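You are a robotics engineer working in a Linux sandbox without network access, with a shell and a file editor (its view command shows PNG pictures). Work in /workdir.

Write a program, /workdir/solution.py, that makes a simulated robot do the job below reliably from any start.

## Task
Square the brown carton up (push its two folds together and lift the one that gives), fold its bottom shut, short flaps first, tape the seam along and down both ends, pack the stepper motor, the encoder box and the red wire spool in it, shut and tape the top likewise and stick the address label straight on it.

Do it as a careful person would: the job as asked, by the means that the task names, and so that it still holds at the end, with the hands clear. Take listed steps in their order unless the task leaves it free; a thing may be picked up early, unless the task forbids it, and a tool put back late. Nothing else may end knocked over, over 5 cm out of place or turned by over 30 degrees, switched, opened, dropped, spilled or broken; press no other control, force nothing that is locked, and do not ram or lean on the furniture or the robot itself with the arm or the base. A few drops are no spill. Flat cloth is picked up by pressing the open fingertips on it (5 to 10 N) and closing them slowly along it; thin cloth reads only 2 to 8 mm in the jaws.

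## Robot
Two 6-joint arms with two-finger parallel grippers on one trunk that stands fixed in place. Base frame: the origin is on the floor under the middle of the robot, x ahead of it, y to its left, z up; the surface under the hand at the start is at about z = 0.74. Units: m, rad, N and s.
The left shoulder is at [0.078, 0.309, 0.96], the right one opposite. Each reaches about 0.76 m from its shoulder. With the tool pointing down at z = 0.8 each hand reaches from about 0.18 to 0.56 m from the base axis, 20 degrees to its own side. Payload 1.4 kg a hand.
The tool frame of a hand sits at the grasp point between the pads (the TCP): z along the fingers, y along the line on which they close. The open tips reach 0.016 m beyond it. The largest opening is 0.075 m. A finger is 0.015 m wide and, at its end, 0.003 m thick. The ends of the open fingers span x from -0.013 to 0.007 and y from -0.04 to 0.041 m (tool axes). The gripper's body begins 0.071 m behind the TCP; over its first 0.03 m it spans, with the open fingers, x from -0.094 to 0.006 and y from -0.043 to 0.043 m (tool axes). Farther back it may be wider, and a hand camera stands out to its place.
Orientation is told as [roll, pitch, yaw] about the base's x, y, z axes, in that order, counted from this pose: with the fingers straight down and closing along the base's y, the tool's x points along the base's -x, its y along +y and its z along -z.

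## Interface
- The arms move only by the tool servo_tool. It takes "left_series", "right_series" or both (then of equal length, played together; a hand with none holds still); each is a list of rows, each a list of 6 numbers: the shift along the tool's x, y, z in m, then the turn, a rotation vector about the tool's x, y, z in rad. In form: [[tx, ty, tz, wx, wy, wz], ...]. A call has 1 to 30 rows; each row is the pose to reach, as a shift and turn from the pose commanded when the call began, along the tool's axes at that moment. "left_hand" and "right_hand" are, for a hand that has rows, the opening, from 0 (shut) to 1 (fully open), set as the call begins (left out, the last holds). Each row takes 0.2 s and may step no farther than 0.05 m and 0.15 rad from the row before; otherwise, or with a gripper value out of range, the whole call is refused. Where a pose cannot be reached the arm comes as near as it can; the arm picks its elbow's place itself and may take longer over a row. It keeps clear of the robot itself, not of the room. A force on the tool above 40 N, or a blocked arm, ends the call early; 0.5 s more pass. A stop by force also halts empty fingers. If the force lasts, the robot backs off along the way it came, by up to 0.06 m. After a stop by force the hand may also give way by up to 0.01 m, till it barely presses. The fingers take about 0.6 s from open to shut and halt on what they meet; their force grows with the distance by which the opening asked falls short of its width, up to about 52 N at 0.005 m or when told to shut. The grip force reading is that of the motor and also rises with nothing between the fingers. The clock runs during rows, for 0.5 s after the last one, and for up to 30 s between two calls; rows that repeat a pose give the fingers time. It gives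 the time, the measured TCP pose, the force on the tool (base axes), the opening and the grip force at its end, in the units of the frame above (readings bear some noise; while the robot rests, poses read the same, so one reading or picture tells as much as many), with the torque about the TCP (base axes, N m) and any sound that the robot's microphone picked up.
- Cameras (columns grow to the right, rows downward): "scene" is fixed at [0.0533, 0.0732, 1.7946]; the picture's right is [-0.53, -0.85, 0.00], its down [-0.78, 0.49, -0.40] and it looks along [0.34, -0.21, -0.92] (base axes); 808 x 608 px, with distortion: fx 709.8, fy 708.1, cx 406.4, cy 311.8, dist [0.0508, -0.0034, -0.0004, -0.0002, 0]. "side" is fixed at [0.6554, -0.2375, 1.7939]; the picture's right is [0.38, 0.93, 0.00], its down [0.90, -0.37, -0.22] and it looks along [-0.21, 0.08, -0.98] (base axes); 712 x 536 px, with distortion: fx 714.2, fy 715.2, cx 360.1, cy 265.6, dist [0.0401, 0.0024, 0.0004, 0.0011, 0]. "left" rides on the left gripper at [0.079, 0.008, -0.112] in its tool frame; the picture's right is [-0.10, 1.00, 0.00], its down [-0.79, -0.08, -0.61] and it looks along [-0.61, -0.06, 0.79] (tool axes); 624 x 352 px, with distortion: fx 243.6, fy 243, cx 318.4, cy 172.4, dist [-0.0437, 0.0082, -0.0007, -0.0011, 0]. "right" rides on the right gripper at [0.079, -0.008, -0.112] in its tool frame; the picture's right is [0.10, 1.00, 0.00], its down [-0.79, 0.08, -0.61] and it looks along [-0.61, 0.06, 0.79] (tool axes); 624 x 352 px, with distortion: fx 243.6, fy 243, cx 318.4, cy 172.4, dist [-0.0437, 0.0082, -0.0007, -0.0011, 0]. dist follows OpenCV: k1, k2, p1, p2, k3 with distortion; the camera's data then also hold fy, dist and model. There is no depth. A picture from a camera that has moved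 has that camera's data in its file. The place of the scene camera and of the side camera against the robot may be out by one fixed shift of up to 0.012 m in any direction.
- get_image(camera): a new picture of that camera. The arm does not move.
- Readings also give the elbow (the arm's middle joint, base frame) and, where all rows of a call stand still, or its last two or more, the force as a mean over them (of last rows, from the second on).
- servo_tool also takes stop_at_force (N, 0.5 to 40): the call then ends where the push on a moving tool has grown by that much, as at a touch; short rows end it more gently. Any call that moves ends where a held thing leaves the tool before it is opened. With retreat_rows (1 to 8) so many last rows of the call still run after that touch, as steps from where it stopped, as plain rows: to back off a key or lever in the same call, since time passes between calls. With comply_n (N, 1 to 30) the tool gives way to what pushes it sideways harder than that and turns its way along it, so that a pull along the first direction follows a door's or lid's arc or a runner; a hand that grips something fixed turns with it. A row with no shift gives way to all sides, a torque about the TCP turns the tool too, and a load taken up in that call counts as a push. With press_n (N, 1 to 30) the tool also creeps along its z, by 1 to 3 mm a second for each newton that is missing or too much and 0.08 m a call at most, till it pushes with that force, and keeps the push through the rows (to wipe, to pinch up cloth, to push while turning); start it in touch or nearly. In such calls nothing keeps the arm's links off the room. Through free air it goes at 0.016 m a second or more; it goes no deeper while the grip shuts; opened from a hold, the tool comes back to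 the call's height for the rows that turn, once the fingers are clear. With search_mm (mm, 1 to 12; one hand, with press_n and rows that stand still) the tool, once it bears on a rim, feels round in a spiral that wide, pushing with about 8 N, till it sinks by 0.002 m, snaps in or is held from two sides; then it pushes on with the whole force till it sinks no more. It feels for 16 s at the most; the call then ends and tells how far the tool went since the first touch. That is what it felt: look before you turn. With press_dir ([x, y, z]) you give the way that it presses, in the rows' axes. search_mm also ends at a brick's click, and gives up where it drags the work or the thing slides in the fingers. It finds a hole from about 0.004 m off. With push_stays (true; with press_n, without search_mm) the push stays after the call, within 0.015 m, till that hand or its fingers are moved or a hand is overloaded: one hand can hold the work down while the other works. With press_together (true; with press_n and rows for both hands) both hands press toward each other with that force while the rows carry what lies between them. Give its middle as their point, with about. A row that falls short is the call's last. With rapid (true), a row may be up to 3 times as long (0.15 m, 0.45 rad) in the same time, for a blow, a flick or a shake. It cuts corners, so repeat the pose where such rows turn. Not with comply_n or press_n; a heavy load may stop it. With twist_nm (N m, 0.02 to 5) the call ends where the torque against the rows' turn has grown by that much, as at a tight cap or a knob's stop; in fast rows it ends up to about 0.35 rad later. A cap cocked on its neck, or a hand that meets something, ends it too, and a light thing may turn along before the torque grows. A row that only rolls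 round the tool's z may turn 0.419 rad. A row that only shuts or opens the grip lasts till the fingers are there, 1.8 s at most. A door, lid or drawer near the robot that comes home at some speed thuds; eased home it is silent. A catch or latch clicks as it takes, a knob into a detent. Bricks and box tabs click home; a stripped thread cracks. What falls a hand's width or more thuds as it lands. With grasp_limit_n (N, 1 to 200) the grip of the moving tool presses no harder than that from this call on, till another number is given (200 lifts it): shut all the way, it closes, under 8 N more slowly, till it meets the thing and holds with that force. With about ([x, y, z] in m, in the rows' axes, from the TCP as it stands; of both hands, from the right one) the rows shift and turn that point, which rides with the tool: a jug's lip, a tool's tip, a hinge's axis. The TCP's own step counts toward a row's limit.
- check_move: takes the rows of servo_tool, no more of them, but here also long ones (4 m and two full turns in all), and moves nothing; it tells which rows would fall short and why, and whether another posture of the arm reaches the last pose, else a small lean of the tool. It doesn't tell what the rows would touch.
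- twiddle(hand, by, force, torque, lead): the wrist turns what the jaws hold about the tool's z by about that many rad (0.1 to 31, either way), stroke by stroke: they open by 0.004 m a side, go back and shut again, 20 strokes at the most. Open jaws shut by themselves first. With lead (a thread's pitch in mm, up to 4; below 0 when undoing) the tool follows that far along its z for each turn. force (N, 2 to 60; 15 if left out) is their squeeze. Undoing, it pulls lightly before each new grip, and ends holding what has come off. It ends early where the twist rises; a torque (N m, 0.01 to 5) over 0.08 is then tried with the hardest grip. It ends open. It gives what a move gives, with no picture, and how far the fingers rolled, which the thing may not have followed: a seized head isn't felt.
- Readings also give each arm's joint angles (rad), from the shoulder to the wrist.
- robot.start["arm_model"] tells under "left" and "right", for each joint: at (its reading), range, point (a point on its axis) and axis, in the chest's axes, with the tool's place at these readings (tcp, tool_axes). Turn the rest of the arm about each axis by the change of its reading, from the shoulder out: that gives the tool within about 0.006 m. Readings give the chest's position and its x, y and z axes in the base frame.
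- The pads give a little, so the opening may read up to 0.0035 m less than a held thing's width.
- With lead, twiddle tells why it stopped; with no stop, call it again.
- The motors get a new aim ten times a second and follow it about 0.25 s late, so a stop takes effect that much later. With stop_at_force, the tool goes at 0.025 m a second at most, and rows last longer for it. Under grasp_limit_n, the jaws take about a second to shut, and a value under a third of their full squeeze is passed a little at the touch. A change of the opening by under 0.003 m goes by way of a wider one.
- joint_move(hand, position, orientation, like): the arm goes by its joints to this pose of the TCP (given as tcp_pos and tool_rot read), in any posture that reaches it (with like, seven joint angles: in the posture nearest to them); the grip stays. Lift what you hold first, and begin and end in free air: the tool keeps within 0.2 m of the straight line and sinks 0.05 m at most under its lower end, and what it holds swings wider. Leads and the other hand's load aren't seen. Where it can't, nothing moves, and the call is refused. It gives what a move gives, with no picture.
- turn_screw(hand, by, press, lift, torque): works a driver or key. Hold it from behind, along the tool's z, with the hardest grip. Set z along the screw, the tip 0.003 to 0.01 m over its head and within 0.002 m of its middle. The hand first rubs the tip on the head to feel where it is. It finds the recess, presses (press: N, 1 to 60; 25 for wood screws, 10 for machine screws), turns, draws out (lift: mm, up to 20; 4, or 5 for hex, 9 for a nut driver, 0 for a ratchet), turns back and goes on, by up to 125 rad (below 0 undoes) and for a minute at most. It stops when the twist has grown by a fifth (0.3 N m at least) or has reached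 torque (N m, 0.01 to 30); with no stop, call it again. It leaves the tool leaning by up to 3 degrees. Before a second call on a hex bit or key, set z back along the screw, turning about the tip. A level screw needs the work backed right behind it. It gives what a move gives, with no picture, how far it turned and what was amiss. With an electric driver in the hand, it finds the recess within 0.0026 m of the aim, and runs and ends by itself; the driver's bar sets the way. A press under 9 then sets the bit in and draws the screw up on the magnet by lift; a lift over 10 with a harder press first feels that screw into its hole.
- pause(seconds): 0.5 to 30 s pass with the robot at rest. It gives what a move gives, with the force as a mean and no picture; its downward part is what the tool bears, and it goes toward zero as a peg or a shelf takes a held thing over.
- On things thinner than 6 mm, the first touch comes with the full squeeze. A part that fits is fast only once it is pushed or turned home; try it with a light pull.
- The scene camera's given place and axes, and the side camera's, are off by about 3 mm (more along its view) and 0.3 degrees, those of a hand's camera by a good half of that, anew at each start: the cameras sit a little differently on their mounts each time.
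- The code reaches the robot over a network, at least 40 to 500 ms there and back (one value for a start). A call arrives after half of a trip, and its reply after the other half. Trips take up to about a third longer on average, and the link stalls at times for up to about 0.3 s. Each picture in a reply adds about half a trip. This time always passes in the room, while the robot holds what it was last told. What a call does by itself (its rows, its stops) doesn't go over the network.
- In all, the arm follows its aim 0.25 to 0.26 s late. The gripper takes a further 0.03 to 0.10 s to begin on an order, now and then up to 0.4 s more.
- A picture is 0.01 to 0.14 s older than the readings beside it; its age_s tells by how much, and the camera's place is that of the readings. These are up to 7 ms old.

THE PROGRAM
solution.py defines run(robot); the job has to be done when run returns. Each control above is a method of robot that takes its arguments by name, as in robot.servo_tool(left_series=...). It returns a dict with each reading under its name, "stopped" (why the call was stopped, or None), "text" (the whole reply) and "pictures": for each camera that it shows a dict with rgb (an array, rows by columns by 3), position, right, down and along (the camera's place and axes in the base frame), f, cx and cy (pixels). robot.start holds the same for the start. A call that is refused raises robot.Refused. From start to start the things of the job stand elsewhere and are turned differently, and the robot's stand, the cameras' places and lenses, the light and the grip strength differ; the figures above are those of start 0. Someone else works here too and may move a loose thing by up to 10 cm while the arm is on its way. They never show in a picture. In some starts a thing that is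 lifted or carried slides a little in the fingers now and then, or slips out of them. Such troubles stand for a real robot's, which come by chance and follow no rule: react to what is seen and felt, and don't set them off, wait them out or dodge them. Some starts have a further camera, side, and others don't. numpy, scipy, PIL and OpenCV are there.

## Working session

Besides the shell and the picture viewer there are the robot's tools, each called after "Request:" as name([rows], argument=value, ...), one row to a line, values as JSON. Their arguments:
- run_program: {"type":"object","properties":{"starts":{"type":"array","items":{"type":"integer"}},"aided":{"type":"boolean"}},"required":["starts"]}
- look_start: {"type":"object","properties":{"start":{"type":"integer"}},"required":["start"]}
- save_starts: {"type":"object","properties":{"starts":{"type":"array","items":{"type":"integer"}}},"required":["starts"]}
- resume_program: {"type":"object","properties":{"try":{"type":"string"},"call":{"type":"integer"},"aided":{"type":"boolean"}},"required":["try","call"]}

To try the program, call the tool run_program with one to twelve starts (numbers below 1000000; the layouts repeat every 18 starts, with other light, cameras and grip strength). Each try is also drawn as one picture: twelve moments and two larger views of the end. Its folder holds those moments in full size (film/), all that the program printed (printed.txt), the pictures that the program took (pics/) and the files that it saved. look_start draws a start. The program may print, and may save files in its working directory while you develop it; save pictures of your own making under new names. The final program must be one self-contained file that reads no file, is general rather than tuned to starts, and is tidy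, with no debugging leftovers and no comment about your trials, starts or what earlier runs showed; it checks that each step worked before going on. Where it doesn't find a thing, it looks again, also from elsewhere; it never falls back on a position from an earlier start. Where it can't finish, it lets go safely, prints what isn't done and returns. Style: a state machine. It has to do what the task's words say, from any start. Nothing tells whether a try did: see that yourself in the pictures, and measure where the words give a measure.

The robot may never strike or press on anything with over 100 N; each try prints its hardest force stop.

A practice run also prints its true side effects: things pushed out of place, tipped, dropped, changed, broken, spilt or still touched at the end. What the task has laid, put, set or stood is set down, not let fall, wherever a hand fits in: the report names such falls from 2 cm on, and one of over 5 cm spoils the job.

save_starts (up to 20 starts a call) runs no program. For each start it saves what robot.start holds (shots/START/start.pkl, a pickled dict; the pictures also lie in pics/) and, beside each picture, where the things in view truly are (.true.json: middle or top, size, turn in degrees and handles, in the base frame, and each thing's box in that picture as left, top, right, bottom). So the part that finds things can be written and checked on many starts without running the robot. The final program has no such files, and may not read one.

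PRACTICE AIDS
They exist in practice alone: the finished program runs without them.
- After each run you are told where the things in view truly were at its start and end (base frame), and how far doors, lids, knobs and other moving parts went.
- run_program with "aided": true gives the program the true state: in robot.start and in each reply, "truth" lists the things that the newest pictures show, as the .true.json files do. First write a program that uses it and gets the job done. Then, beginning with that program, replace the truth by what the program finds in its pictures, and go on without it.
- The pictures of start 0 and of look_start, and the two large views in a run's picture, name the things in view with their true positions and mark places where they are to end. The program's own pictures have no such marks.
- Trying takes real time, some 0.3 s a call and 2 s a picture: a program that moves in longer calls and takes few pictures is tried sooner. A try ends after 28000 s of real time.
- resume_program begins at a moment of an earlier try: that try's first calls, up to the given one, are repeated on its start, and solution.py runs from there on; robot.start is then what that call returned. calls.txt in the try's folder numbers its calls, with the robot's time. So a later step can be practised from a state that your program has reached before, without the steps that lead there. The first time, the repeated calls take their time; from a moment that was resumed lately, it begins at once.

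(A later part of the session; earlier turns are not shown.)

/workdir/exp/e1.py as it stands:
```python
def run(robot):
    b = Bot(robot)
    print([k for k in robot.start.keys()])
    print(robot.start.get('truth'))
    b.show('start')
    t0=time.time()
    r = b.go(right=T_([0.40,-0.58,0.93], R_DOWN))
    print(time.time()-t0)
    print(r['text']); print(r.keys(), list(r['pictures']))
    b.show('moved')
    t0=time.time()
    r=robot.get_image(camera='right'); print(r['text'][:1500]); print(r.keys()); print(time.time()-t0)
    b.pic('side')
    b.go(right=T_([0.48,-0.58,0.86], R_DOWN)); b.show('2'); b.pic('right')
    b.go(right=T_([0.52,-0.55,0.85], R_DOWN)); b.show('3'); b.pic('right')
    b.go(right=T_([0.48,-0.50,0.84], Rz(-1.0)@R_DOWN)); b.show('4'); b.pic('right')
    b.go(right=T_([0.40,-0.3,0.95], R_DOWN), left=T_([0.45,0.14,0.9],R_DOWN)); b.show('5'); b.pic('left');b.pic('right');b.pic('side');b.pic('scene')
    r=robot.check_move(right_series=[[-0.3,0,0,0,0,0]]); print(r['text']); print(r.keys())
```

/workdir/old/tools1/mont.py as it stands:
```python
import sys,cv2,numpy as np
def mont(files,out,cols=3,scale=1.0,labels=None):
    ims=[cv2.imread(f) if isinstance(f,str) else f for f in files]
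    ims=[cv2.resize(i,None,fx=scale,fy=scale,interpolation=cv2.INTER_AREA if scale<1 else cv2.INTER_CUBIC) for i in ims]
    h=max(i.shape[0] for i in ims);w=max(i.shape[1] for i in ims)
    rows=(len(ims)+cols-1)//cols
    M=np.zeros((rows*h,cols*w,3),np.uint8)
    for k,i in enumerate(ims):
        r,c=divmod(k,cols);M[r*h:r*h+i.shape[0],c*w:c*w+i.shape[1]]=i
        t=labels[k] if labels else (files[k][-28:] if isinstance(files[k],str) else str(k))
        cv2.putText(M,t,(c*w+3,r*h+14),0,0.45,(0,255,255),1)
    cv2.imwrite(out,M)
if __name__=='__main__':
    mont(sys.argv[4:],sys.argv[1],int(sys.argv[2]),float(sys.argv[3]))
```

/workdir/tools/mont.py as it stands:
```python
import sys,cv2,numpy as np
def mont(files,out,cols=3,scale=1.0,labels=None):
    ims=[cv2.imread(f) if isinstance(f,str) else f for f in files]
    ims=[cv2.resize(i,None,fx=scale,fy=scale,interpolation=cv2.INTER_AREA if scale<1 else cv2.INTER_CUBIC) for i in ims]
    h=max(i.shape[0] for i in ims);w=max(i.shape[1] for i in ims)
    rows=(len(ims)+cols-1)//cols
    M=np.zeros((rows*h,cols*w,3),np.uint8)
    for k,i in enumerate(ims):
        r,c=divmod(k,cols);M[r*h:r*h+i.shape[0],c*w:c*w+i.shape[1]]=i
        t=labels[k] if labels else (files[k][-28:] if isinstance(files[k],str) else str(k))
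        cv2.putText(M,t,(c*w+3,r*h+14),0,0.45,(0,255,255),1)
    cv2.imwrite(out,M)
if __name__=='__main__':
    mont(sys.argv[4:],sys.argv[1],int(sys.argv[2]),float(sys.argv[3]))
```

```bash
cd /workdir; sed -n 780,1118p src/job.py
```

```text
            edge = V(0.007, OUT[side] * (opening / 2 + 0.005), -0.009)
            return bot.arm[side].loaded(frame(apply(S, [OUT[side] * (LONG + 0.003 + out), y, up]) - R @ edge, R), -force * EZ, edge)

        def pins(**where):
            return {'left': pin('left', 0, 0, -0.035, **where), 'right': pin('right', 15, OPEN, 0.03, **where)}
        self.note('pins', *[describe(T) + '%.2f' % bot.arm[s].solve(T)[1] for s, T in pins().items()], describe(pin('right', 90, .04, .02)) + '%.2f' % bot.arm['right'].solve(pin('right', 90, .04, .02, 12))[1], bot.arm['left'].solve(self.on_lid(.02, .025, .006, 13))[1])
        self.both_to(pins(out=0.05, up=0.035), {'left': 0.0, 'right': OPEN})
        self.both([pins(up=0.025), pins(), pins(force=12)], 0.08, rest=1)
        self.note('pinned')
        for roll, opening, y in ((45, OPEN, .03), (70, .065, .025), (85, .05, .02), (90, .04, .02)):
            bot.move({'right': pin('right', roll, opening, y, 12)}, 0.1, grips={'right': opening}, rest=1)
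        self.note('claw')
        bot.move({'left': [pins()['left'], pins(out=0.01, up=0.07)['left'], self.on_lid(.06, .02, .07), self.on_lid(.02, .025, .05)]}, 0.15)
        bot.move({'left': [self.on_lid(.02, .025, .028), self.on_lid(.02, .025, .028, 6)]}, 0.1, rest=1)
        self.note('left on')
        bot.move({'right': pin('right', 90, .065, .02, 2)}, 0.1, grips={'right': .065}, rest=1)
        bot.move({'right': [pin('right', 90, .065, .02, out=out, up=up) for out, up in ((0.008, 0.012), (0.03, 0.028), (0.08, 0.045))]}, 0.06)
        self.note('out')
        bot.move({'left': [self.on_lid(.02, .025, .006, 6), self.on_lid(.02, .025, .006, 11)]}, 0.1, rest=1)
        self.note('flat')
        self.carton = self.carton.changed(folds=np.radians([90, 0, 90, 90]))
        return 'fold_far'

    def fold_far(self):
        """The right fingers reach over the far flap's edge and draw it down, while the left ones hold the near flap."""
        bot, angles, stations = self.bot, (0, 20, 40, 60, 80, 90), []
        self.examine(sides=['right'])
        if self.carton.numbers[7] < rad(78) or abs(apply(inv(self.carton.rim()), tip_of(bot.pose('left')))[1] - 0.03) > 0.03:
            raise Trouble('the near flap is not held flat')
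        Rs = Rz(self.carton.numbers[2]) @ orientations(range(-110, -49, 10), (50, 55, 60), (-20, 0, 20))
        for a in angles:
            H = self.carton.hinge(FAR_SIDE, rad(a))
            dip = np.minimum(np.arctan2(-Rs[:, :, 2] @ H[:3, 2], Rs[:, :, 2] @ H[:3, 0]) % (2 * math.pi), math.pi / 2)
            tips = np.stack([.007 * np.sin(dip) + .022 * np.cos(dip), 0 * dip - .045, FLAP + .007 * np.cos(dip) - .022 * np.sin(dip)], -1)
            stations.append((tip_at(apply(H, tips), Rs), self.obstacles('right', [CARTON]) + self.carton.changed(folds=np.radians([90, a, 90, 90])).boxes()))
        way = self.limb('right', 0).chain(stations)
        self.note('far', describe(way[0]), describe(way[-1]))
        self.travel('right', shifted(way[0], 0, 0, 0.03), 0.0)
        bot.move({'right': [way[0]] + [bot.arm['right'].loaded(T, force * (T[:3, 0] if a < 70 else -EZ), (0, 0, -0.005))
                                       for T, a, force in zip(way, angles, (7, 7, 6, 6, 7, 10))]}, 0.07, rest=1)
        self.note('far flat')
        bot.move({'left': [self.on_lid(.02, .025, .006), self.on_lid(.04, .04, .08)]}, 0.1)
        bot.move({'right': way[:2:-1] + [shifted(way[3], 0, 0, 0.04)]}, 0.12)
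        self.note('free')
        self.carton = self.carton.changed(folds=np.radians(AJAR))
        return 'turn'

    def turn(self):
        """Turns the carton so that the tape gun can be led along its seam."""
        self.examine(self.flaps_may_be(90, AJAR))
        return 'turn' if self.bring(86 + 100 * self.work_spot()[0]) else 'take_gun'

    def at_gun(self, poses):
        """The number of the first of these poses that the right hand can come down to."""
        marks = np.min([self.limb('right', OPEN).rate(shifted(np.array(poses), 0, 0, z), TRUNK)[1] for z in (0, 0.06)], 0)
        self.note('gun ()', marks.max(), np.argmax(np.minimum(marks, 0.3) - 0.004 * np.arange(len(marks))))
        return np.argmax(np.minimum(marks, 0.3) - 0.004 * np.arange(len(marks)))

    def sight_gun(self):
        """Where someone else has moved the tape gun, that is its place from now on."""
        before = self.places[GUN]
        if self.sight(GUN, ['right'], (0.27, 0.3)) > 0.04 and not self.gun_lost:
            self.gun_home = self.gun_home + self.places[GUN] - before
        self.gun_lost = False

    def take_gun(self):
        """The hand comes at the handle as nearly square as it can reach; the gun turns to suit it as the jaws shut."""
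        self.sight_gun()
        T = on_table(*self.places[GUN]) @ GUN_GRASP
        poses = [frame(T[:3, 3], Rz(rad(turn)) @ T[:3, :3]) for turn in sorted(range(-24, 27, 2), key=abs)]
        self.take('right', GUN, poses[self.at_gun(poses)], GUN_GRASP)
        return 'tape'

    def tape(self):
        """Rolls tape up the right end, along the seam and down the left end, and cuts it; the left hand holds the carton."""
        bot, grasp, self.laid_whole = self.bot, self.bot.holding['right'].grasp, False
        end, low = LONG + RIDE, -0.048
        # What the touches show of the roller's reading, and what the aim has to add for the friction in the arm.
        zero, trim = np.zeros(3), np.zeros(3)

        def aim(x, z, lean, fx=0, fz=0):
            T = gun_at(S, V(x, 0, z) + zero + trim, lean) @ grasp
            return bot.arm['right'].loaded(T, np.array([GUN_WEIGHT * EZ, S[:3, :3] @ V(fx, 0, fz)]), apply(inv(grasp), [GUN_CENTRE, ROLLER]))

        def roll(free, *points, speed=0.05, rest=0):
            """Through these points; along the free axes the roller is then steered back to its way."""
            bot.move({'right': [aim(*point) for point in points]}, speed, rest=rest)
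            place = apply(inv(S) @ bot.pose('right') @ inv(grasp), ROLLER) - zero
            trim[:] = np.clip(trim + 0.5 * (V(points[-1][0], 0, points[-1][1]) - place), -0.025, 0.025) * [axis in free for axis in 'xyz']
            self.roller_note(S, place, points[-1])
            return place
        self.examine([self.carton], ['left'])
        S = self.carton.rim()
        self.travel('right', aim(-end - 0.05, low + 0.01, 86), speed=0.16)
        roll('yz', (-end - 0.03, low, 86), speed=0.08)
        self.travel('left', self.on_lid(.01, 0, .08, turn=0), OPEN)
        bot.move({'left': [self.on_lid(.01, 0, .035, turn=0), self.on_lid(.01, 0, .012, 8, turn=0)]}, 0.1)
        bot.move({'left': self.on_lid(.01, 0, .008, 14, turn=0)}, 0.1, grips={'left': 0.045}, rest=1)
        self.note('held')
        if abs(apply(inv(S), tip_of(bot.pose('left')))[2]) > 0.02:
            raise Trouble('the flaps do not lie flat')
        bot.listen()
        zero[0] = roll('yz', (-end + 0.005, low, 86), (-end + 0.005, low, 86, 5), rest=2)[0] + end
        roll('yz', (-end, -0.03, 86, 5))
        first = bot.listen().replace('snap', '')
        roll('yz', (-end, -0.012, 86, 5))
        # Pressed against the edge, the roller would leap far over it and break the tape; so it steps over it.
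        roll('xy', (-end, -0.003, 86, 5), (-end, 0, 86), (-end, RIDE + 0.012, 86))
        first += bot.listen()
        roll('xy', (-0.103, RIDE + 0.012, 85))
        roll('xy', (-0.103, RIDE, 84), (-0.103, RIDE, 84, 0, -7), rest=1)
        zero[2] = roll('xy', (-0.07, RIDE, 80, 0, -10))[2] - RIDE
        hold = self.beside_seam(S, grasp)
        bot.move({'left': [self.on_lid(.01, 0, .01, turn=0), self.on_lid(.05, -.02, .03, turn=0)]}, 0.15)
        bot.swing({'left': [bot.arm['left'].solve(shifted(hold, 0, 0, 0.02))[0]]}, grips={'left': 0.0})
        bot.move({'left': [hold, bot.arm['left'].loaded(hold, -16 * EZ)]}, 0.1)
        self.note('beside')
        for x, lean in ((-0.02, 75), (0.02, 66), (0.06, 55), (0.09, 46)):
            roll('xy', (x, RIDE, lean, 0, -9))
        roll('xy', (0.1, RIDE, 42, 0, -4))
        for step in range(8):
            z = roll('xy', (0.108 + 0.004 * step, RIDE - 0.002 * step, 36, 0, -2.5), speed=0.04)[2]
            if z < 0:
                break
        trim[0] = 0
        along = bot.listen()
        for z in (min(z, -0.012), -0.03):
            roll('yz', (end, z, 28, -6), speed=0.04)
        last = bot.listen()
        for z in (-0.04, low):
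            roll('yz', (end, z, 28, -6), speed=0.04)
        last += bot.listen().replace('snap', '')
        for lean in (42, 52, 62, 72, 82):
            roll('yz', (end, low + 0.003, lean, -3), speed=0.08)
            if 'snap' in bot.listen():
                break
        # The tape rips as it comes off the roll, every few centimetres, and snaps where it parts.
        self.laid_whole = 'rip' in first and along.count('rip') > 4 and 'rip' in last and 'snap' not in first + along + last
        self.note('taped', [(part.count('rip'), part.count('snap')) for part in (first, along, last)], lean)
        roll('', (0.17, -0.045, 50), (0.17, 0.08, 60), (-0.1, 0.08, 80), (-0.2, 0.06, 80), speed=0.15)
        bot.move({'left': [hold, shifted(hold, 0, 0, 0.04)]})
        return 'return_gun'

    def beside_seam(self, S, grasp):
        """A pose of the left fingertips on the far flap that leaves the gun and its arm their way."""
        way = [gun_at(S, V(x, 0, z), lean) @ grasp for x, z, lean in (
            (-.06, RIDE, 80), (.02, RIDE, 66), (.1, RIDE, 44), (.125, 0, 40), (.125, -.055, 40), (.135, -.05, 70))]
        postures = self.bot.arm['right'].solve(np.array(way))[0]
        boxes = [self.limb('right').body(q) for q in postures] + self.obstacles(None, [CARTON]) + self.carton.changed(folds=math.pi / 2).boxes()
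        Rs = orientations(range(-150, -40, 10), range(40, 76, 7), range(-120, 121, 15))
        limb, poses = self.limb('left', 0), np.concatenate([tip_at(apply(S, [x, -.059, .0045]), Rs) for x in (.06, .085)])
        q, mark = limb.rate(poses, boxes)
        # The robot keeps its arms well apart by itself, and would cut the stroke short for that.
        apart = limb.clearance(q, [Limb(self.bot.arm['right']).body(posture) for posture in postures]).min(1)
        best = np.argmax(np.minimum(mark, 0.6) + 20 * np.minimum(apart, 0.095) - 0.02 * ((q - self.bot.angles('left')) ** 2).sum(1))
        self.note('beside', describe(poses[best]), mark[best], apart[best], self.bot.arm['right'].solve(np.array(way))[1].min())
        return poses[best]

    def return_gun(self):
        self.lay_gun()
        return 'check_seam'

    def check_seam(self):
        self.examine([self.carton.changed(folds=np.radians(folds)) for folds in (90, AJAR, (90, 90, 90, 52))])
        if not (self.laid_whole and self.seam_taped()):
            if self.visits['tape'] < 5 or min(self.carton.numbers[5::2]) < rad(78):
                return 'turn'
            print('Not done: the tape may still have a gap.')
        self.carton = self.carton.changed(folds=math.pi / 2)
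        self.visits.clear()
        if self.carton.sealed:
            return 'take_label'
        self.carton = Carton(UPENDED, True, np.r_[self.carton.numbers[:3], np.zeros(5)])
        return 'stand_up'

    def lay_gun(self):
        goals = [on_table(*self.gun_home + [0, 0, rad(turn)]) for turn in sorted(range(-24, 27, 2), key=abs)]
        self.put('right', goals[self.at_gun([goal @ self.bot.holding['right'].grasp for goal in goals])])

    def flare(self):
        """Bends the short flaps outward, so that a hand has room to reach in."""
        bot = self.bot
        self.examine()
        if self.bring(90):
            return 'flare'
        folds = 40, 10, -20, -45, -70, -90
        ways = {s: self.on_short_flap(s, -1, folds, (32, 32, 32, 32, 28, 24)) for s in SIDES}
        self.both_to({s: shifted(ways[s][0], 0, 0, 0.05) for s in SIDES}, dict.fromkeys(SIDES, 0.0))
        forces = (0, 0), (0, 0), (1.5, 0), (2, 2), (1, 4), (0, 4.5)
        bot.move({s: [bot.arm[s].loaded(T, out * OUT[s] * self.carton.pose()[:3, 0] - down * EZ) for T, (out, down) in zip(ways[s], forces)]
                  for s in SIDES}, 0.1, rest=2)
        self.note('flared')
        bot.move({s: ways[s][-2:1:-1] + [shifted(ways[s][1], 0, 0, 0.045)] for s in SIDES}, 0.13)
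        self.carton = self.carton.changed(folds=np.radians(FLARED))
        self.examine(folds=0.25)
        return 'pack' if max(self.carton.numbers[4::2]) < rad(-22) else 'flare'

    def pack(self):
        """Puts the next item in; one that lies badly for that is first set nearer."""
        waiting = [name for name in ITEMS if name not in self.packed]
        if not waiting:
            self.fallen_in()  # DEV
            return 'fold_short'
        self.examine()
        if self.bring(90):
            return 'pack'
        name, floor = waiting[0], self.carton.floor()
        if not self.sight_item(name):
            inside = self.fallen_in()
            if inside is None:
                raise Trouble('the %s is not to be seen' % name)
            self.packed[name] = inside
            del self.places[name]
        elif self.shift(name, self.slots(name), 0.7 - 0.35 * self.visits[name]):
            self.packed[name] = inv(floor) @ on_table(*self.places.pop(name), floor[2, 3] - TABLE)
        else:
            self.visits[name] += 1
            self.clear_away(name)
        return 'pack'

    def label_grasp(self, carton):
        """The grasp with which the left hand has most room, both at the feeder and on this carton, and its mark."""
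        L, boxes = on_table(*self.places[LABEL]), self.obstacles(None, [LABEL, CARTON]) + carton.boxes()
        taking = [self.limb('left', 0.03).rate(shifted(L @ LABEL_GRASPS, back * L[:3, 0]), boxes, False)[1] for back in (0, 0.04)]
        laying = [self.limb('left', 0).rate(label_way(carton, side, LABEL_GRASPS), boxes)[1].reshape(-1, len(LABEL_GRASPS)).min(0) for side in (-1, 1)]
        marks = np.minimum(np.min(taking, 0), np.max(laying, 0) + 0.2).clip(None, 0.6) - 0.006 * np.arange(len(LABEL_GRASPS))
        return LABEL_GRASPS[marks.argmax()], marks.max()

    def take_label(self):
        """Pinches the end of the label that stands out of the feeder, and draws it off; a carton that is in the way is moved first."""
        bot = self.bot
        if 'left' in bot.holding:
            return 'stick_label'
        self.examine()
        self.park('right')
        self.sight(LABEL, ['left'], (0.2, 0.24))
        grasp, mark = self.label_grasp(self.carton)
        if mark < 0.25 and self.visits['take_label'] < 4:
            spots = [V(max(self.front + 0.1, self.work_spot()[0] - back), y, rad(yaw)) for back in (0.03, 0) for y in (-0.2, -0.24) for yaw in (125, 110)]
            marks = V(*[self.label_grasp(self.carton.changed(place=spot))[1] for spot in spots])
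            self.note('spots', mark, marks.round(2).tolist())
            if any(self.carry(STANDING, spots[k]) for k in np.argsort(-marks, kind='stable') if marks[k] > mark + 0.15):
                return 'take_label'
        L = on_table(*self.places[LABEL])
        T = L @ grasp
        self.note('label', describe(T), describe(grasp), mark)
        self.travel('left', shifted(T, 0.04 * L[:3, 0]), 0.03)
        bot.settle({'left': shifted(T, 0.04 * L[:3, 0])})
        bot.move({'left': shifted(bot.aim('left'), -0.04 * L[:3, 0])}, 0.06)
        bot.settle({'left': T})
        bot.grip({'left': 0}, 5)
        self.note('pinched')
        bot.move({'left': [shifted(bot.aim('left'), back * L[:3, 0] + up * EZ) for back, up in ((0.01, 0.02), (0.03, 0.08))]}, 0.05)
        bot.holding['left'] = Held(LABEL, grasp)
        return 'stick_label'

    def on_label(self, xs, boxes):
        """The poses of the right fingertips, pressing with some force, in a posture that suits these places along the label."""
        spot, Rs = label_spot(self.carton, self.label_side), orientations(range(0, 151, 15), (20, 35, 50), (0,))
        marks = np.min([self.limb('right', 0).rate(tip_at(apply(spot, [x, 0, 0.003]), Rs), boxes)[1] for x in xs], 0)
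        R = Rs[np.argmax(np.minimum(marks, 0.7) - 0.3 * Rs[:, 2, 2])]
        self.note('rub', describe(frame(R=R)), marks.max())
        return lambda x, y, z=0.0, force=0.0: self.bot.arm['right'].loaded(tip_at(apply(spot, [x, y, z + 0.003]), R), -force * EZ)

    def stick_label(self):
        """Lays the label lengthwise beside the seam, where the right fingertips pin it till the left ones are away."""
        bot, known = self.bot, self.carton
        # One camera alone measures less well than both did, but it shows if the carton has been moved.
        self.examine([known], ['right'])
        if (abs(self.carton.numbers - known.numbers)[:3] < [0.015, 0.015, rad(5)]).all():
            self.carton = known
        ways = {side: label_way(self.carton, side, bot.holding['left'].grasp) for side in (-1, 1)}
        marks = {side: self.limb('left', 0).rate(way, self.obstacles(None, [LABEL]))[1].min() for side, way in ways.items()}
        self.label_side = max(marks, key=marks.get)
        way = ways[self.label_side]
        self.note('lay', describe(way[2]), *marks.values())
        self.park('right')
        self.travel('left', way[0], speed=0.14)
        bot.settle({'left': way[0]})
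        self.label_note()
        tips = self.on_label([-0.025], self.obstacles() + [self.limb('left').body(bot.arm['left'].solve(way[2])[0])])
        self.travel('right', tips(-0.06, 0, 0.05), 0.0)
        way = [shifted(T, bot.lag('left')) for T in way]
        bot.move({'left': way[1:3]}, 0.04, rest=1)
        self.label_note()
        bot.move({'right': [tips(-0.025, 0, 0.025), tips(-0.025, 0), tips(-0.025, 0, force=6)]}, 0.08, rest=1)
        self.label_note()
        del bot.holding['left']
        bot.grip({'left': 0.012})
        bot.move({'left': way[3:]}, 0.06)
        self.label_note()
        bot.move({'right': [tips(-0.025, 0), tips(-0.025, 0, 0.05)]}, 0.1)
        return 'press_label'

    def press_label(self):
        """Dabs the label down all over; rubbing would drag the carton along."""
        if 'left' in self.bot.holding:
            return 'stick_label'
        self.examine([self.carton])
        self.park('left')
        tips = self.on_label([-0.04, 0.04], self.obstacles())
        self.travel('right', tips(-0.02, 0, 0.04), 0.0)
        for x in (-0.02, 0, 0.02, 0.038, -0.038):
            dabs = [tips(x, y, z, force) for y in (0, -0.018, 0.018) for z, force in ((0.012, 0), (0, 0), (0, 5), (0, 0), (0.012, 0))]
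            self.bot.move({'right': dabs}, 0.1)
            self.label_note()
        self.bot.move({'right': tips(-0.038, 0, 0.06)})
        return 'check_label'

    def check_label(self):
        self.examine([self.carton])
        seen, warm, _ = self.top_colours(self.carton.lid(), np.arange(-0.1, 0.1, 0.002), np.arange(-0.074, 0.075, 0.002))
        best = seen.sum((1, 2)).argmax()
        paper = cv2.morphologyEx(np.uint8(np.where(seen[best], warm[best] < 0.25, (seen & (warm < 0.25)).any(0))), cv2.MORPH_OPEN, np.ones((5, 5)))
        if paper.sum() < 500:
            print('The label is not on the carton.')
            return 'take_label'
        askew = wrap(rad(cv2.minAreaRect(cv2.findNonZero(paper))[2]), math.pi / 2)
        self.note('paper', int(paper.sum()), deg(askew))
        if abs(askew) > rad(10):
            print('Not done: the label sticks %.0f degrees askew.' % abs(deg(askew)))
        return 'tidy'

    def tidy(self):
        """Turns the tape gun back to how it lay, and takes the hands away."""
        self.sight_gun()
        off = self.places[GUN] - self.gun_home
        if norm(off[:2]) > 0.025 or abs(wrap(off[2])) > rad(14):
            self.shift(GUN, Goals(on_table(*self.gun_home)[None], V(1), self.obstacles(None, [GUN])))
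            return 'tidy'
        self.park(*SIDES)

    def best(self, side, tip, Rs, opening=0.0):
        """Of the poses with these tool axes and the fingertips there, the first that suits the arm well."""
        poses = tip_at(tip, np.array(Rs))
        marks = self.limb(side, opening).rate(poses, self.obstacles(None, [FLAT, CARTON]))[1]
        best = np.argmax(np.minimum(marks, 0.6) - 0.02 * np.arange(len(marks)))
        self.note('best', describe(poses[best]), marks[best])
        return poses[best]
```

```bash
cd /workdir; grep -n "==" runs/051_start109/log.txt | tail -22 | cut -c1-150; echo; awk '/== #.*take_label/{c++} c>=1' runs/051_start109/log.txt | head -60 | cut -c1-220
```

```text
188:== #347 t=770 pack
195:== #367 t=811 pack
197:== #371 t=818 fold_short
202:== #380 t=841 fold_long
209:== #392 t=869 fold_far
214:== #398 t=887 turn
220:== #408 t=908 turn
222:== #412 t=914 take_gun
226:== #421 t=932 tape
255:== #454 t=1003 return_gun
258:== #461 t=1019 check_seam
261:== #465 t=1026 take_label
266:== #478 t=1051 stick_label
274:== #489 t=1076 press_label
282:== #501 t=1109 check_label
285:== #507 t=1119 take_label
291:== #517 t=1135 take_label
298:== #531 t=1159 take_label
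305:== #545 t=1184 take_label
312:== #559 t=1208 take_label
319:== #573 t=1233 take_label
327:== #587 t=1258 end

== #465 t=1026 take_label
#469 fit carton share 0.91 err -1,3,0 [ 1 90 90 89 90]=
#472 fit label feeder share 0.95 err -4,6,0 
#472 label (9 65 89) (-156 65 89) 0.432 |l 489,171,854 lag 4,0,-2 F -4,0,0 |C459,-121,787 y-60 t90 fb:90 ft:90 lb:89 lt:90 rt:90 rw:89 
#477 pinched |l 477,159,820 lag -1,1,-12 F -3,0,3 |C459,-121,787 y-60 t90 bb:90 bt:90 fb:90 ft:90 lb:89 lt:90 rt:90 
== #478 t=1051 stick_label
#480 fit carton share 0.91 err -1,4,0 [ 2 90 90 88 87]C459,-121,787 y-60 t90 bb:90 bt:90 ft:90 lb:89 lt:90 rt:90 rw:89 
#480 lay (-30 49 98) 0.591 0.765 |l 448,167,885 lag -1,0,1 F 2,-1,0 |r 310,-275,947 lag 0,2,1 F 2,0,1 |=
#483 label {'centre': [0.345, -0.167, 0.872], 'yaw': -144.0, 'tilt': 46, 'foot_top_z': [0.835, 0.909]} |l 335,-140,896 lag -1,-2,0 F 0,2,0 |C459,-121,787 y-60 t90 bb:90 bt:90 fb:90 ft:90 lb:89 lt:90 rt:90 rw:89 
#483 rub (75 19 0) 1.000 |l 335,-140,896 lag -1,-2,0 F 0,2,0 |=
#485 label {'centre': [0.347, -0.162, 0.848], 'yaw': -144.0, 'tilt': 8, 'foot_top_z': [0.835, 0.861]} |l 328,-129,848 lag -1,1,-6 F 0,1,2 |r 370,-210,892 lag 1,0,-1 F 0,0,0 |=
#486 label {'centre': [0.347, -0.162, 0.848], 'yaw': -144.0, 'tilt': 8, 'foot_top_z': [0.835, 0.861]} |l 328,-129,848 lag -1,1,-6 F 1,0,2 |r 347,-183,837 lag -6,-3,-7 F -1,-1,4 |=
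#488 label {'centre': [0.304, -0.096, 0.872], 'yaw': -141.0, 'tilt': 48, 'foot_top_z': [0.835, 0.909]} |l 295,-73,901 lag -1,1,2 F 1,-2,-1 |r 347,-183,837 lag -6,-3,-7 F -1,1,2 |C459,-121,787 y-60 t90 bb:90 bt:90 fb:90 f
== #489 t=1076 press_label
#493 fit carton share 0.93 err 1,2,1 [ 1 89 89 89 89]=
#494 rub (0 19 0) 1.000 |r 320,-281,946 lag -3,1,0 F 1,0,1 |=
#496 label {'centre': [0.278, 0.488, 0.945], 'yaw': 24.0, 'tilt': 90, 'foot_top_z': [0.894, 0.997]} |r 334,-188,850 lag 3,2,3 F 0,1,-4 |=
#497 label {'centre': [0.276, 0.487, 0.945], 'yaw': 24.0, 'tilt': 90, 'foot_top_z': [0.895, 0.995]} |r 324,-170,850 lag 3,1,3 F -1,0,-2 |=
#498 label {'centre': [0.274, 0.486, 0.945], 'yaw': 24.0, 'tilt': 90, 'foot_top_z': [0.896, 0.994]} |r 314,-152,850 lag 3,0,3 F 1,-2,-4 |=
#499 label {'centre': [0.273, 0.485, 0.945], 'yaw': 24.0, 'tilt': 90, 'foot_top_z': [0.896, 0.993]} |r 306,-137,850 lag 2,1,3 F -1,0,-2 |=
#500 label {'centre': [0.272, 0.485, 0.945], 'yaw': 24.0, 'tilt': 90, 'foot_top_z': [0.897, 0.992]} |r 345,-202,851 lag 2,0,2 F 2,2,-2 |=
== #501 t=1109 check_label
#505 fit carton share 0.93 err 1,1,0 [ 0 89 90 89 87]=
The label is not on the carton.
== #507 t=1119 take_label
#510 fit label feeder share 0.02 err 22,59,-168 
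#512 fit label feeder share 0.04 err 16,66,-179 
#514 fit label feeder share 0.00 err 83,108,-163 
take_label: the label feeder is not to be seen
#514 RECOVER |l 444,70,873 lag 1,-2,1 F 7,-6,1 |bb:90 bt:90 fb:90 ft:90 lb:89 lt:89 rt:89 
== #517 t=1135 take_label
#521 fit carton share 0.89 err 1,2,0 [ 0 89 91 88 86]C459,-121,787 y-60 t90 bb:90 bt:90 fb:90 ft:90 lb:89 lt:89 rt:89 rw:89 
#524 fit label feeder share 0.28 err 36,-25,-115 
#526 fit label feeder share 0.07 err 52,11,-150 
#528 fit label feeder share 0.10 err 77,65,-130 
take_label: the label feeder is not to be seen
#528 RECOVER |l 421,98,874 lag 1,-1,2 F -2,2,-1 |C459,-121,787 y-60 t90 bb:90 bt:90 fb:90 ft:90 lb:89 lt:89 rt:89 
== #531 t=1159 take_label
#535 fit carton share 0.84 err 1,1,0 [ 0 86 92 89 87]C459,-121,787 y-60 t90 bb:90 bt:90 fb:90 ft:90 lb:89 lt:89 rt:89 rw:89 
#538 fit label feeder share 0.33 err 35,7,-118 
#540 fit label feeder share 0.30 err 72,-79,-117 
#542 fit label feeder share 0.12 err -55,-43,-132 
take_label: the label feeder is not to be seen
#542 RECOVER |l 422,97,873 lag 0,-1,2 F 3,-3,-1 |C459,-121,787 y-60 t90 bb:90 bt:90 fb:90 ft:90 lb:89 lt:89 rt:89 
== #545 t=1184 take_label
#549 fit carton share 0.87 err 1,2,0 [ 0 85 92 88 86]C459,-121,787 y-60 t90 bb:90 bt:90 fb:90 ft:90 lb:89 lt:89 rt:89 rw:89 
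#552 fit label feeder share 0.35 err 50,-64,-115 
#554 fit label feeder share 0.28 err 72,-83,-115 
#556 fit label feeder share 0.10 err 56,-50,-117 
take_label: the label feeder is not to be seen
#556 RECOVER |l 420,98,874 lag 2,-1,2 F 3,-2,1 |C459,-121,787 y-60 t90 bb:90 bt:90 fb:90 ft:90 lb:89 lt:89 rt:89 
== #559 t=1208 take_label
#563 fit carton share 0.88 err 1,1,0 [ 0 84 93 88 86]C459,-121,787 y-60 t90 bb:90 bt:90 fb:90 ft:90 lb:89 lt:89 rt:89 rw:89 
#566 fit label feeder share 0.35 err 50,-63,-115 
#568 fit label feeder share 0.28 err 72,-83,-115 
#570 fit label feeder share 0.10 err -54,-40,-132 
take_label: the label feeder is not to be seen
#570 RECOVER |l 421,98,874 lag 1,-1,2 F -5,5,-2 |C459,-121,787 y-60 t90 bb:90 bt:90 fb:90 ft:90 lb:89 lt:89 rt:89 
== #573 t=1233 take_label
#577 fit carton share 0.87 err 1,2,0 [ 0 84 93 88 87]C459,-121,787 y-60 t90 bb:90 bt:90 fb:90 ft:90 lb:89 lt:89 rt:89 rw:89 
```

```bash
cd /workdir; for s in 108 111 112 113 114 115 118 123 125 109; do echo "-- $s"; awk '/== #.*stick_label/{c++} c>=1' runs/051_start$s/log.txt | head -9 | grep "lay\|label {\|rub" | sed "s/'centre'://; s/'foot_top_z'://" | cut -c1-175; done; cat tools/e1.py; grep -n "def label_note" -A8 src/dev.py
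```

```text
-- 108
#557 lay (-54 52 89) 1.000 1.000 |l 474,116,886 lag -2,0,1 F 1,0,-2 |r 351,-280,948 lag -1,1,0 F -7,-1,-2 |=
#560 label { [0.456, -0.128, 0.876], 'yaw': -145.0, 'tilt': 45,  [0.843, 0.909]} |l 434,-109,897 lag -1,-1,0 F -4,7,1 |C503,-117,787 y-55 t90 bb:90 bt:90 fb:90 ft:90 lb:89 lt:
#560 rub (75 19 0) 1.000 |l 434,-109,897 lag -1,-1,0 F -4,7,1 |=
#562 label { [0.455, -0.127, 0.847], 'yaw': -145.0, 'tilt': 6,  [0.835, 0.859]} |l 428,-99,849 lag -2,4,-7 F 0,0,1 |r 481,-171,892 lag -1,0,-1 F -2,-1,0 |=
#563 label { [0.455, -0.127, 0.847], 'yaw': -145.0, 'tilt': 10,  [0.834, 0.859]} |l 429,-99,849 lag -3,3,-8 F 1,-1,0 |r 456,-145,836 lag -9,-4,-13 F 0,0,6 |C503,-117,787 y-55 
#565 label { [0.453, -0.124, 0.836], 'yaw': -145.0, 'tilt': 3,  [0.834, 0.837]} |l 390,-44,903 lag -1,1,-1 F 2,-4,-1 |r 456,-145,836 lag -9,-4,-13 F 2,0,5 |C503,-117,787 y-55 
-- 111
#429 lay (-55 52 -89) 1.000 1.000 |l 529,172,884 lag -1,0,2 F 1,-1,-1 |r 353,-271,948 lag 1,1,0 F 3,0,2 |=
#432 label { [0.454, -0.122, 0.873], 'yaw': -145.0, 'tilt': 44,  [0.841, 0.906]} |l 440,-100,900 lag 0,-2,-1 F -1,1,0 |bb:90 bt:90 fb:90 ft:90 lb:89 lt:90 rb:89 rt:90 rw:89 
#432 rub (75 19 0) 1.000 |l 440,-100,900 lag 0,-2,-1 F -1,1,0 |=
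#434 label { [0.452, -0.125, 0.846], 'yaw': -145.0, 'tilt': 3,  [0.834, 0.857]} |l 434,-94,851 lag -3,5,-9 F 1,-2,0 |r 484,-165,892 lag 0,2,-1 F 0,-1,0 |=
#435 label { [0.452, -0.124, 0.846], 'yaw': -145.0, 'tilt': 5,  [0.834, 0.857]} |l 435,-93,851 lag -3,4,-9 F 1,-1,1 |r 459,-137,836 lag -8,-4,-13 F 0,0,4 |=
#437 label { [0.451, -0.121, 0.835], 'yaw': -145.0, 'tilt': 1,  [0.834, 0.836]} |l 396,-37,901 lag -1,0,1 F 1,-1,-2 |r 459,-137,836 lag -8,-5,-13 F 0,0,6 |=
-- 112
#457 lay (-56 57 89) 0.966 1.000 |l 608,144,885 lag -1,1,3 F 1,-1,-2 |r 352,-273,947 lag -1,2,1 F -2,0,0 |=
#460 label { [0.385, -0.161, 0.877], 'yaw': -146.0, 'tilt': 40,  [0.847, 0.907]} |l 372,-146,900 lag -1,-2,4 F -1,3,0 |C498,-108,787 y-56 t90 bb:90 bt:90 fb:90 ft:90 lb:89 lt:
#460 rub (75 19 0) 1.000 |l 372,-146,900 lag -1,-2,4 F -1,3,0 |=
#462 label { [0.383, -0.158, 0.847], 'yaw': -146.0, 'tilt': 10,  [0.835, 0.859]} |l 364,-136,851 lag -2,1,-3 F 1,0,1 |r 414,-211,892 lag 1,1,-1 F 0,0,0 |C498,-108,787 y-56 t90
#463 label { [0.382, -0.158, 0.847], 'yaw': -146.0, 'tilt': 13,  [0.835, 0.859]} |l 364,-136,851 lag -2,1,-3 F 1,-1,1 |r 391,-183,837 lag -9,-4,-9 F 0,0,5 |C498,-108,787 y-56 
#465 label { [0.381, -0.156, 0.836], 'yaw': -146.0, 'tilt': 3,  [0.835, 0.837]} |l 328,-83,908 lag -2,2,1 F 1,-1,-2 |r 391,-183,837 lag -9,-4,-9 F 1,0,5 |C498,-108,787 y-56 t9
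-- 113
#422 lay (-55 57 -89) 1.000 1.000 |l 635,57,887 lag 0,0,3 F 2,0,-2 |r 357,-272,948 lag -2,1,0 F 0,0,1 |=
#425 label { [0.461, -0.119, 0.877], 'yaw': -145.0, 'tilt': 40,  [0.847, 0.907]} |l 441,-101,898 lag -1,0,3 F 2,-2,-3 |C507,-111,787 y-55 t90 bb:90 bt:90 fb:90 ft:90 lb:89 lt:
#425 rub (75 19 0) 1.000 |l 441,-101,898 lag -1,0,3 F 2,-2,-3 |=
#427 label { [0.455, -0.116, 0.848], 'yaw': -145.0, 'tilt': 13,  [0.834, 0.861]} |l 432,-91,851 lag 0,2,-3 F 0,-1,1 |r 487,-165,892 lag -2,1,-1 F -2,0,1 |C507,-111,787 y-55 t9
#428 label { [0.455, -0.116, 0.848], 'yaw': -145.0, 'tilt': 16,  [0.834, 0.861]} |l 432,-92,852 lag 0,2,-4 F 0,0,1 |r 460,-137,835 lag -8,-5,-12 F 0,0,5 |C507,-111,787 y-55 t9
#430 label { [0.453, -0.113, 0.836], 'yaw': -145.0, 'tilt': 3,  [0.834, 0.837]} |l 395,-38,907 lag -1,1,1 F 2,-2,-1 |r 461,-137,835 lag -9,-5,-13 F 2,0,4 |C507,-111,787 y-55 t
-- 114
#457 lay (-56 57 89) 1.000 1.000 |l 574,88,887 lag -1,-1,2 F 2,-1,-1 |r 353,-271,947 lag 1,1,0 F 1,0,0 |=
#460 label { [0.449, -0.116, 0.877], 'yaw': -146.0, 'tilt': 40,  [0.848, 0.907]} |l 442,-100,898 lag 0,-1,3 F 1,-1,0 |C497,-105,787 y-55 t90 bb:90 bt:90 fb:90 ft:90 lb:89 lt:9
#460 rub (75 19 0) 1.000 |l 442,-100,898 lag 0,-1,3 F 1,-1,0 |=
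#462 label { [0.443, -0.112, 0.846], 'yaw': -146.0, 'tilt': 9,  [0.834, 0.858]} |l 433,-89,849 lag 0,0,-2 F 0,0,0 |r 485,-166,893 lag 0,1,-2 F 0,-1,0 |C497,-105,787 y-55 t90 b
#463 label { [0.443, -0.111, 0.846], 'yaw': -146.0, 'tilt': 12,  [0.834, 0.858]} |l 433,-89,850 lag 0,0,-3 F 0,0,0 |r 462,-137,836 lag -9,-5,-13 F -1,0,5 |C497,-105,787 y-55 t
#465 label { [0.442, -0.109, 0.836], 'yaw': -146.0, 'tilt': 3,  [0.834, 0.837]} |l 397,-37,907 lag 0,1,1 F 1,-1,-1 |r 461,-137,836 lag -9,-4,-13 F -2,0,5 |C497,-105,787 y-55 t
-- 115
#488 lay (-70 48 -94) 1.000 1.000 |l 554,-89,880 lag -1,-1,6 F 2,-1,-1 |r 320,-354,944 lag 1,1,0 F 2,-2,2 |=
#492 label { [0.429, -0.197, 0.872], 'yaw': -149.0, 'tilt': 49,  [0.834, 0.909]} |l 414,-186,897 lag -3,-2,-3 F 2,-1,1 |C473,-189,787 y-57 t90 bb:90 bt:90 fb:90 ft:90 lb:89 lt
#492 rub (75 19 0) 0.990 |l 414,-186,897 lag -3,-2,-3 F 2,-1,1 |=
#494 label { [0.425, -0.201, 0.847], 'yaw': -149.0, 'tilt': 4,  [0.834, 0.859]} |l 407,-178,847 lag -3,3,-8 F -1,-1,1 |r 460,-248,892 lag 1,-1,-1 F -1,-1,0 |=
#495 label { [0.425, -0.2, 0.847], 'yaw': -149.0, 'tilt': 4,  [0.834, 0.859]} |l 408,-177,847 lag -4,3,-8 F 0,-2,1 |r 437,-222,836 lag -7,-2,-9 F 3,1,3 |C473,-189,787 y-57 t90
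#497 label { [0.424, -0.197, 0.835], 'yaw': -149.0, 'tilt': 0,  [0.834, 0.836]} |l 368,-123,898 lag 0,2,2 F 5,-5,-1 |r 436,-222,835 lag -7,-2,-9 F -1,1,3 |C473,-189,787 y-57 t
-- 118
#423 lay (-55 57 89) 1.000 1.000 |l 516,148,888 lag -2,0,1 F 1,-1,-1 |r 351,-273,948 lag 1,1,0 F -2,0,-2 |=
#426 label { [0.453, -0.117, 0.876], 'yaw': -145.0, 'tilt': 41,  [0.846, 0.906]} |l 437,-102,897 lag 0,-4,0 F 0,2,1 |C499,-111,787 y-55 t90 bb:90 bt:90 fb:90 ft:90 lb:89 lt:90
#426 rub (75 19 0) 1.000 |l 437,-102,897 lag 0,-4,0 F 0,2,1 |=
#428 label { [0.451, -0.118, 0.846], 'yaw': -146.0, 'tilt': 5,  [0.834, 0.857]} |l 431,-96,849 lag -2,2,-6 F 2,-2,1 |r 481,-169,893 lag 0,3,-2 F -4,-2,-1 |C499,-111,787 y-55 t
#429 label { [0.451, -0.118, 0.846], 'yaw': -146.0, 'tilt': 9,  [0.834, 0.857]} |l 431,-96,849 lag -2,2,-6 F 1,1,0 |r 460,-140,840 lag -11,-4,-17 F 2,1,7 |C499,-111,787 y-55 t
#431 label { [0.449, -0.115, 0.837], 'yaw': -145.0, 'tilt': 4,  [0.834, 0.839]} |l 392,-42,904 lag 0,1,0 F 5,-4,-3 |r 460,-140,840 lag -11,-4,-17 F 2,0,6 |C499,-111,787 y-55 t
-- 123
#435 lay (-96 51 -102) 1.000 0.252 |l 567,26,883 lag 0,0,1 F 1,-1,-1 |r 350,-273,948 lag 2,2,-1 F -4,0,-2 |=
#438 label { [0.458, -0.115, 0.876], 'yaw': -152.0, 'tilt': 47,  [0.837, 0.915]} |l 430,-103,898 lag 0,-2,-3 F -9,6,0 |C500,-107,787 y-54 t90 bb:90 bt:90 fb:90 ft:90 lb:89 lt:
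#438 rub (75 19 0) 1.000 |l 430,-103,898 lag 0,-2,-3 F -9,6,0 |=
#440 label { [0.449, -0.12, 0.85], 'yaw': -152.0, 'tilt': 14,  [0.834, 0.866]} |l 422,-95,850 lag -1,3,-11 F 2,0,1 |r 484,-166,892 lag -1,2,-1 F -3,0,-1 |=
#441 label { [0.449, -0.12, 0.85], 'yaw': -152.0, 'tilt': 15,  [0.834, 0.866]} |l 422,-95,850 lag -1,3,-11 F 2,-2,2 |r 459,-136,837 lag -9,-6,-14 F 4,2,7 |=
#443 label { [0.448, -0.115, 0.837], 'yaw': -149.0, 'tilt': 5,  [0.834, 0.839]} |l 383,-41,898 lag 0,1,2 F 2,-2,-1 |r 458,-136,837 lag -8,-5,-14 F 3,1,5 |C500,-107,787 y-54 t9
-- 125
#572 lay (-69 53 -94) 1.000 0.819 |l 500,28,887 lag 0,0,-1 F 1,0,-1 |r 355,-273,946 lag 0,1,2 F -6,-1,-3 |=
#575 label { [0.458, -0.116, 0.876], 'yaw': -148.0, 'tilt': 45,  [0.842, 0.91]} |l 440,-103,898 lag 0,-2,-1 F -6,4,1 |C503,-106,787 y-55 t90 bb:90 bt:90 fb:90 ft:90 lb:89 lt:9
#575 rub (75 19 0) 1.000 |l 440,-103,898 lag 0,-2,-1 F -6,4,1 |=
#577 label { [0.453, -0.117, 0.846], 'yaw': -148.0, 'tilt': 4,  [0.834, 0.857]} |l 432,-93,845 lag 0,2,-5 F 0,0,1 |r 487,-168,894 lag -1,3,-3 F -2,0,0 |=
#578 label { [0.453, -0.116, 0.846], 'yaw': -148.0, 'tilt': 4,  [0.834, 0.857]} |l 432,-93,845 lag 0,2,-5 F -1,-1,1 |r 462,-141,835 lag -9,-2,-12 F 1,0,5 |C503,-106,787 y-55 t
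#580 label { [0.452, -0.113, 0.836], 'yaw': -148.0, 'tilt': 0,  [0.834, 0.837]} |l 397,-39,901 lag -2,1,1 F 2,-2,-1 |r 461,-141,835 lag -8,-2,-12 F 0,-1,4 |C503,-106,787 y-55 
-- 109
#480 lay (-30 49 98) 0.591 0.765 |l 448,167,885 lag -1,0,1 F 2,-1,0 |r 310,-275,947 lag 0,2,1 F 2,0,1 |=
#483 label { [0.345, -0.167, 0.872], 'yaw': -144.0, 'tilt': 46,  [0.835, 0.909]} |l 335,-140,896 lag -1,-2,0 F 0,2,0 |C459,-121,787 y-60 t90 bb:90 bt:90 fb:90 ft:90 lb:89 lt:9
#483 rub (75 19 0) 1.000 |l 335,-140,896 lag -1,-2,0 F 0,2,0 |=
#485 label { [0.347, -0.162, 0.848], 'yaw': -144.0, 'tilt': 8,  [0.835, 0.861]} |l 328,-129,848 lag -1,1,-6 F 0,1,2 |r 370,-210,892 lag 1,0,-1 F 0,0,0 |=
#486 label { [0.347, -0.162, 0.848], 'yaw': -144.0, 'tilt': 8,  [0.835, 0.861]} |l 328,-129,848 lag -1,1,-6 F 1,0,2 |r 347,-183,837 lag -6,-3,-7 F -1,-1,4 |=
#488 label { [0.304, -0.096, 0.872], 'yaw': -141.0, 'tilt': 48,  [0.835, 0.909]} |l 295,-73,901 lag -1,1,2 F 1,-2,-1 |r 347,-183,837 lag -6,-3,-7 F -1,1,2 |C459,-121,787 y-60 
import sys,glob,cv2,numpy as np
run=sys.argv[1]; ims=[]
import pickle
for s in sys.argv[2:]:
    d='/workdir/runs/%s_start%s'%(run,s); st=pickle.load(open(d+'/state.pkl','rb'))
    files=sorted(f for f in glob.glob(d+'/pics/*.png') if '/000_' not in f)
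    ks=[k for k,p in enumerate(st['pics']) if p[2]=='check_label'][:2]
    for k in ks:
        im=cv2.imread(files[k]).astype(np.float32); im=np.clip(im*130/im.mean(),0,255).astype(np.uint8)[70:250,210:430]
        ims.append(cv2.putText(cv2.resize(im,None,fx=1.4,fy=1.4,interpolation=cv2.INTER_CUBIC),s,(3,16),0,.6,(0,255,255),2))
ims+=[ims[0]*0]*(-len(ims)%6)
cv2.imwrite('/workdir/v/a.png',np.vstack([np.hstack(ims[i:i+6]) for i in range(0,len(ims),6)]))
109:    def label_note(self):
110-        t = self.bot.robot.fresh.get('address label'); self.note('label', {k: v for k, v in t.items() if k not in ('box', 'name', 'size')} if t else '')
111-    def drive(self, state, until=None, most=60):
112-        state = state or self.state
113-        for _ in range(most):
114-            self.state = state; self.mark(state)
115-            if state == until or state is None: return
116-            self.bot.tag = state; state = self.step(state)
117-            if self.troubles > self.TROUBLES: print('TOO MUCH TROUBLE'); return
```

```bash
cd /workdir; ls runs/051_start109/ runs/051_start109/film | head -40; cat tools/pics.py; cat src/carton.py
```

```text
runs/051_start109/:
calls.txt
film
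film.png
log.txt
pics
printed.txt
solution.py
state.pkl

runs/051_start109/film:
00_0s.png
01_40s.png
02_88s.png
03_144s.png
04_210s.png
05_295s.png
06_417s.png
07_575s.png
08_756s.png
09_941s.png
10_1104s.png
11_1258s.png
import pickle,glob,sys,subprocess
# pics.py RUN START cols scale state[:i,j] ...
r='runs/%s_start%s'%(sys.argv[1],sys.argv[2]); s=pickle.load(open(r+'/state.pkl','rb')); f=sorted(glob.glob(r+'/pics/*.png'),key=lambda p:int(p.split('/')[-1].split('_')[0]))
f=[x for x in f if not x.split('/')[-1].startswith('000')]
out=[]
for a in sys.argv[5:]:
    st,_,idx=a.partition(':'); l=[f[i] for i,p in enumerate(s['pics']) if p[2]==st and i<len(f)]
    print(st,len(l)); out+=[l[int(i)] for i in idx.split(',')] if idx else l
subprocess.run(['python3','tools/mont.py','v/a.png',sys.argv[3],sys.argv[4]]+out)


STANDING, LYING, UPENDED = 0, -math.pi / 2, -math.pi
# The walls and their flaps, by number.
END, FAR_SIDE = {'left': 0, 'right': 2}, 1


class Carton(namedtuple('Carton', 'stance sealed numbers')):
    """The opened carton. Its x runs along its length and its z to the end that is worked on; the other end may be sealed.

    The stance is its turn about x; the numbers are x, y, yaw, shear and the folds of the four flaps at that end."""

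    def changed(self, **values):
        numbers = self.numbers.copy()
        for name, value in values.items():
            numbers[{'place': slice(0, 3), 'shear': 3, 'folds': slice(4, 8)}[name]] = value
        return self._replace(numbers=numbers)

    def slack(self):
        """Whether nothing keeps it square yet."""
        return not self.sealed and self.numbers[4] < 0.5

    def leaning(self, shear):
        """The lying carton at another shear, with its lower wall where it is."""
        shift = SHORT * (math.sin(shear) - math.sin(self.numbers[3])) * level(self.numbers[2])
        return self.changed(place=self.numbers[:3] + shift, shear=shear)

    def turned(self, stance):
        """The half sealed carton in another stance, filling the same room."""
        shift = FLAP / 2 * (math.sin(stance) - math.sin(self.stance)) * level(self.numbers[2] + math.pi / 2)
        return self._replace(stance=stance).changed(place=self.numbers[:3] + shift)

    def walls(self):
        """The middle of each wall's inner face, with x pointing out."""
        shear = self.numbers[3]
        across = SHORT * level(math.pi / 2 + shear)
        return [frame(LONG * EX, Rz(shear)), frame(-across, Rz(-math.pi / 2)), frame(-LONG * EX, Rz(math.pi + shear)), frame(across, Rz(math.pi / 2))]

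    def panels(self):
        """Walls and flaps in the carton's own frame."""
        panels = []
        for k, wall in enumerate(self.walls()):
            width = LONG if k % 2 else SHORT
            panels.append((wall @ frame([BOARD / 2, 0, 0]), V(BOARD / 2, width, WALL / 2)))
            for end, fold in ((1, self.numbers[4 + k]), (-1, self.sealed * math.pi / 2)):
                hinge = wall @ frame([0, 0, end * WALL / 2], Ry(-end * fold))
                panels.append((hinge @ frame([BOARD / 2, 0, end * FLAP / 2]), V(BOARD / 2, width - .002, FLAP / 2)))
        return panels

    def grounded(self, T):
        """The pose, raised or lowered until the carton rests on the table."""
        low = min((T @ P)[2, 3] - np.abs((T @ P)[2, :3]) @ half for P, half in self.panels())
        return shifted(T, 0, 0, TABLE - low)

    def pose(self):
        return self.grounded(on_table(*self.numbers[:3]) @ frame(R=Rx(self.stance)))

    def rim(self):
        return self.pose() @ frame([0, 0, WALL / 2])

    def lid(self):
        return self.rim() @ frame([0, 0, BOARD])

    def floor(self):
        return self.pose() @ frame([0, 0, BOARD - WALL / 2])

    def hinge(self, k, fold):
        """A flap's frame at its hinge: z runs up the flap and x out of its outer face."""
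        return self.pose() @ self.walls()[k] @ frame([0, 0, WALL / 2], Ry(-fold))

    def boxes(self):
        T = self.pose()
        return [box(T @ P, *half) for P, half in self.panels()]

    def model(self, spread):
        return Model(lambda numbers: solids(self._replace(numbers=numbers).boxes()), like_card, self.numbers, spread)
```

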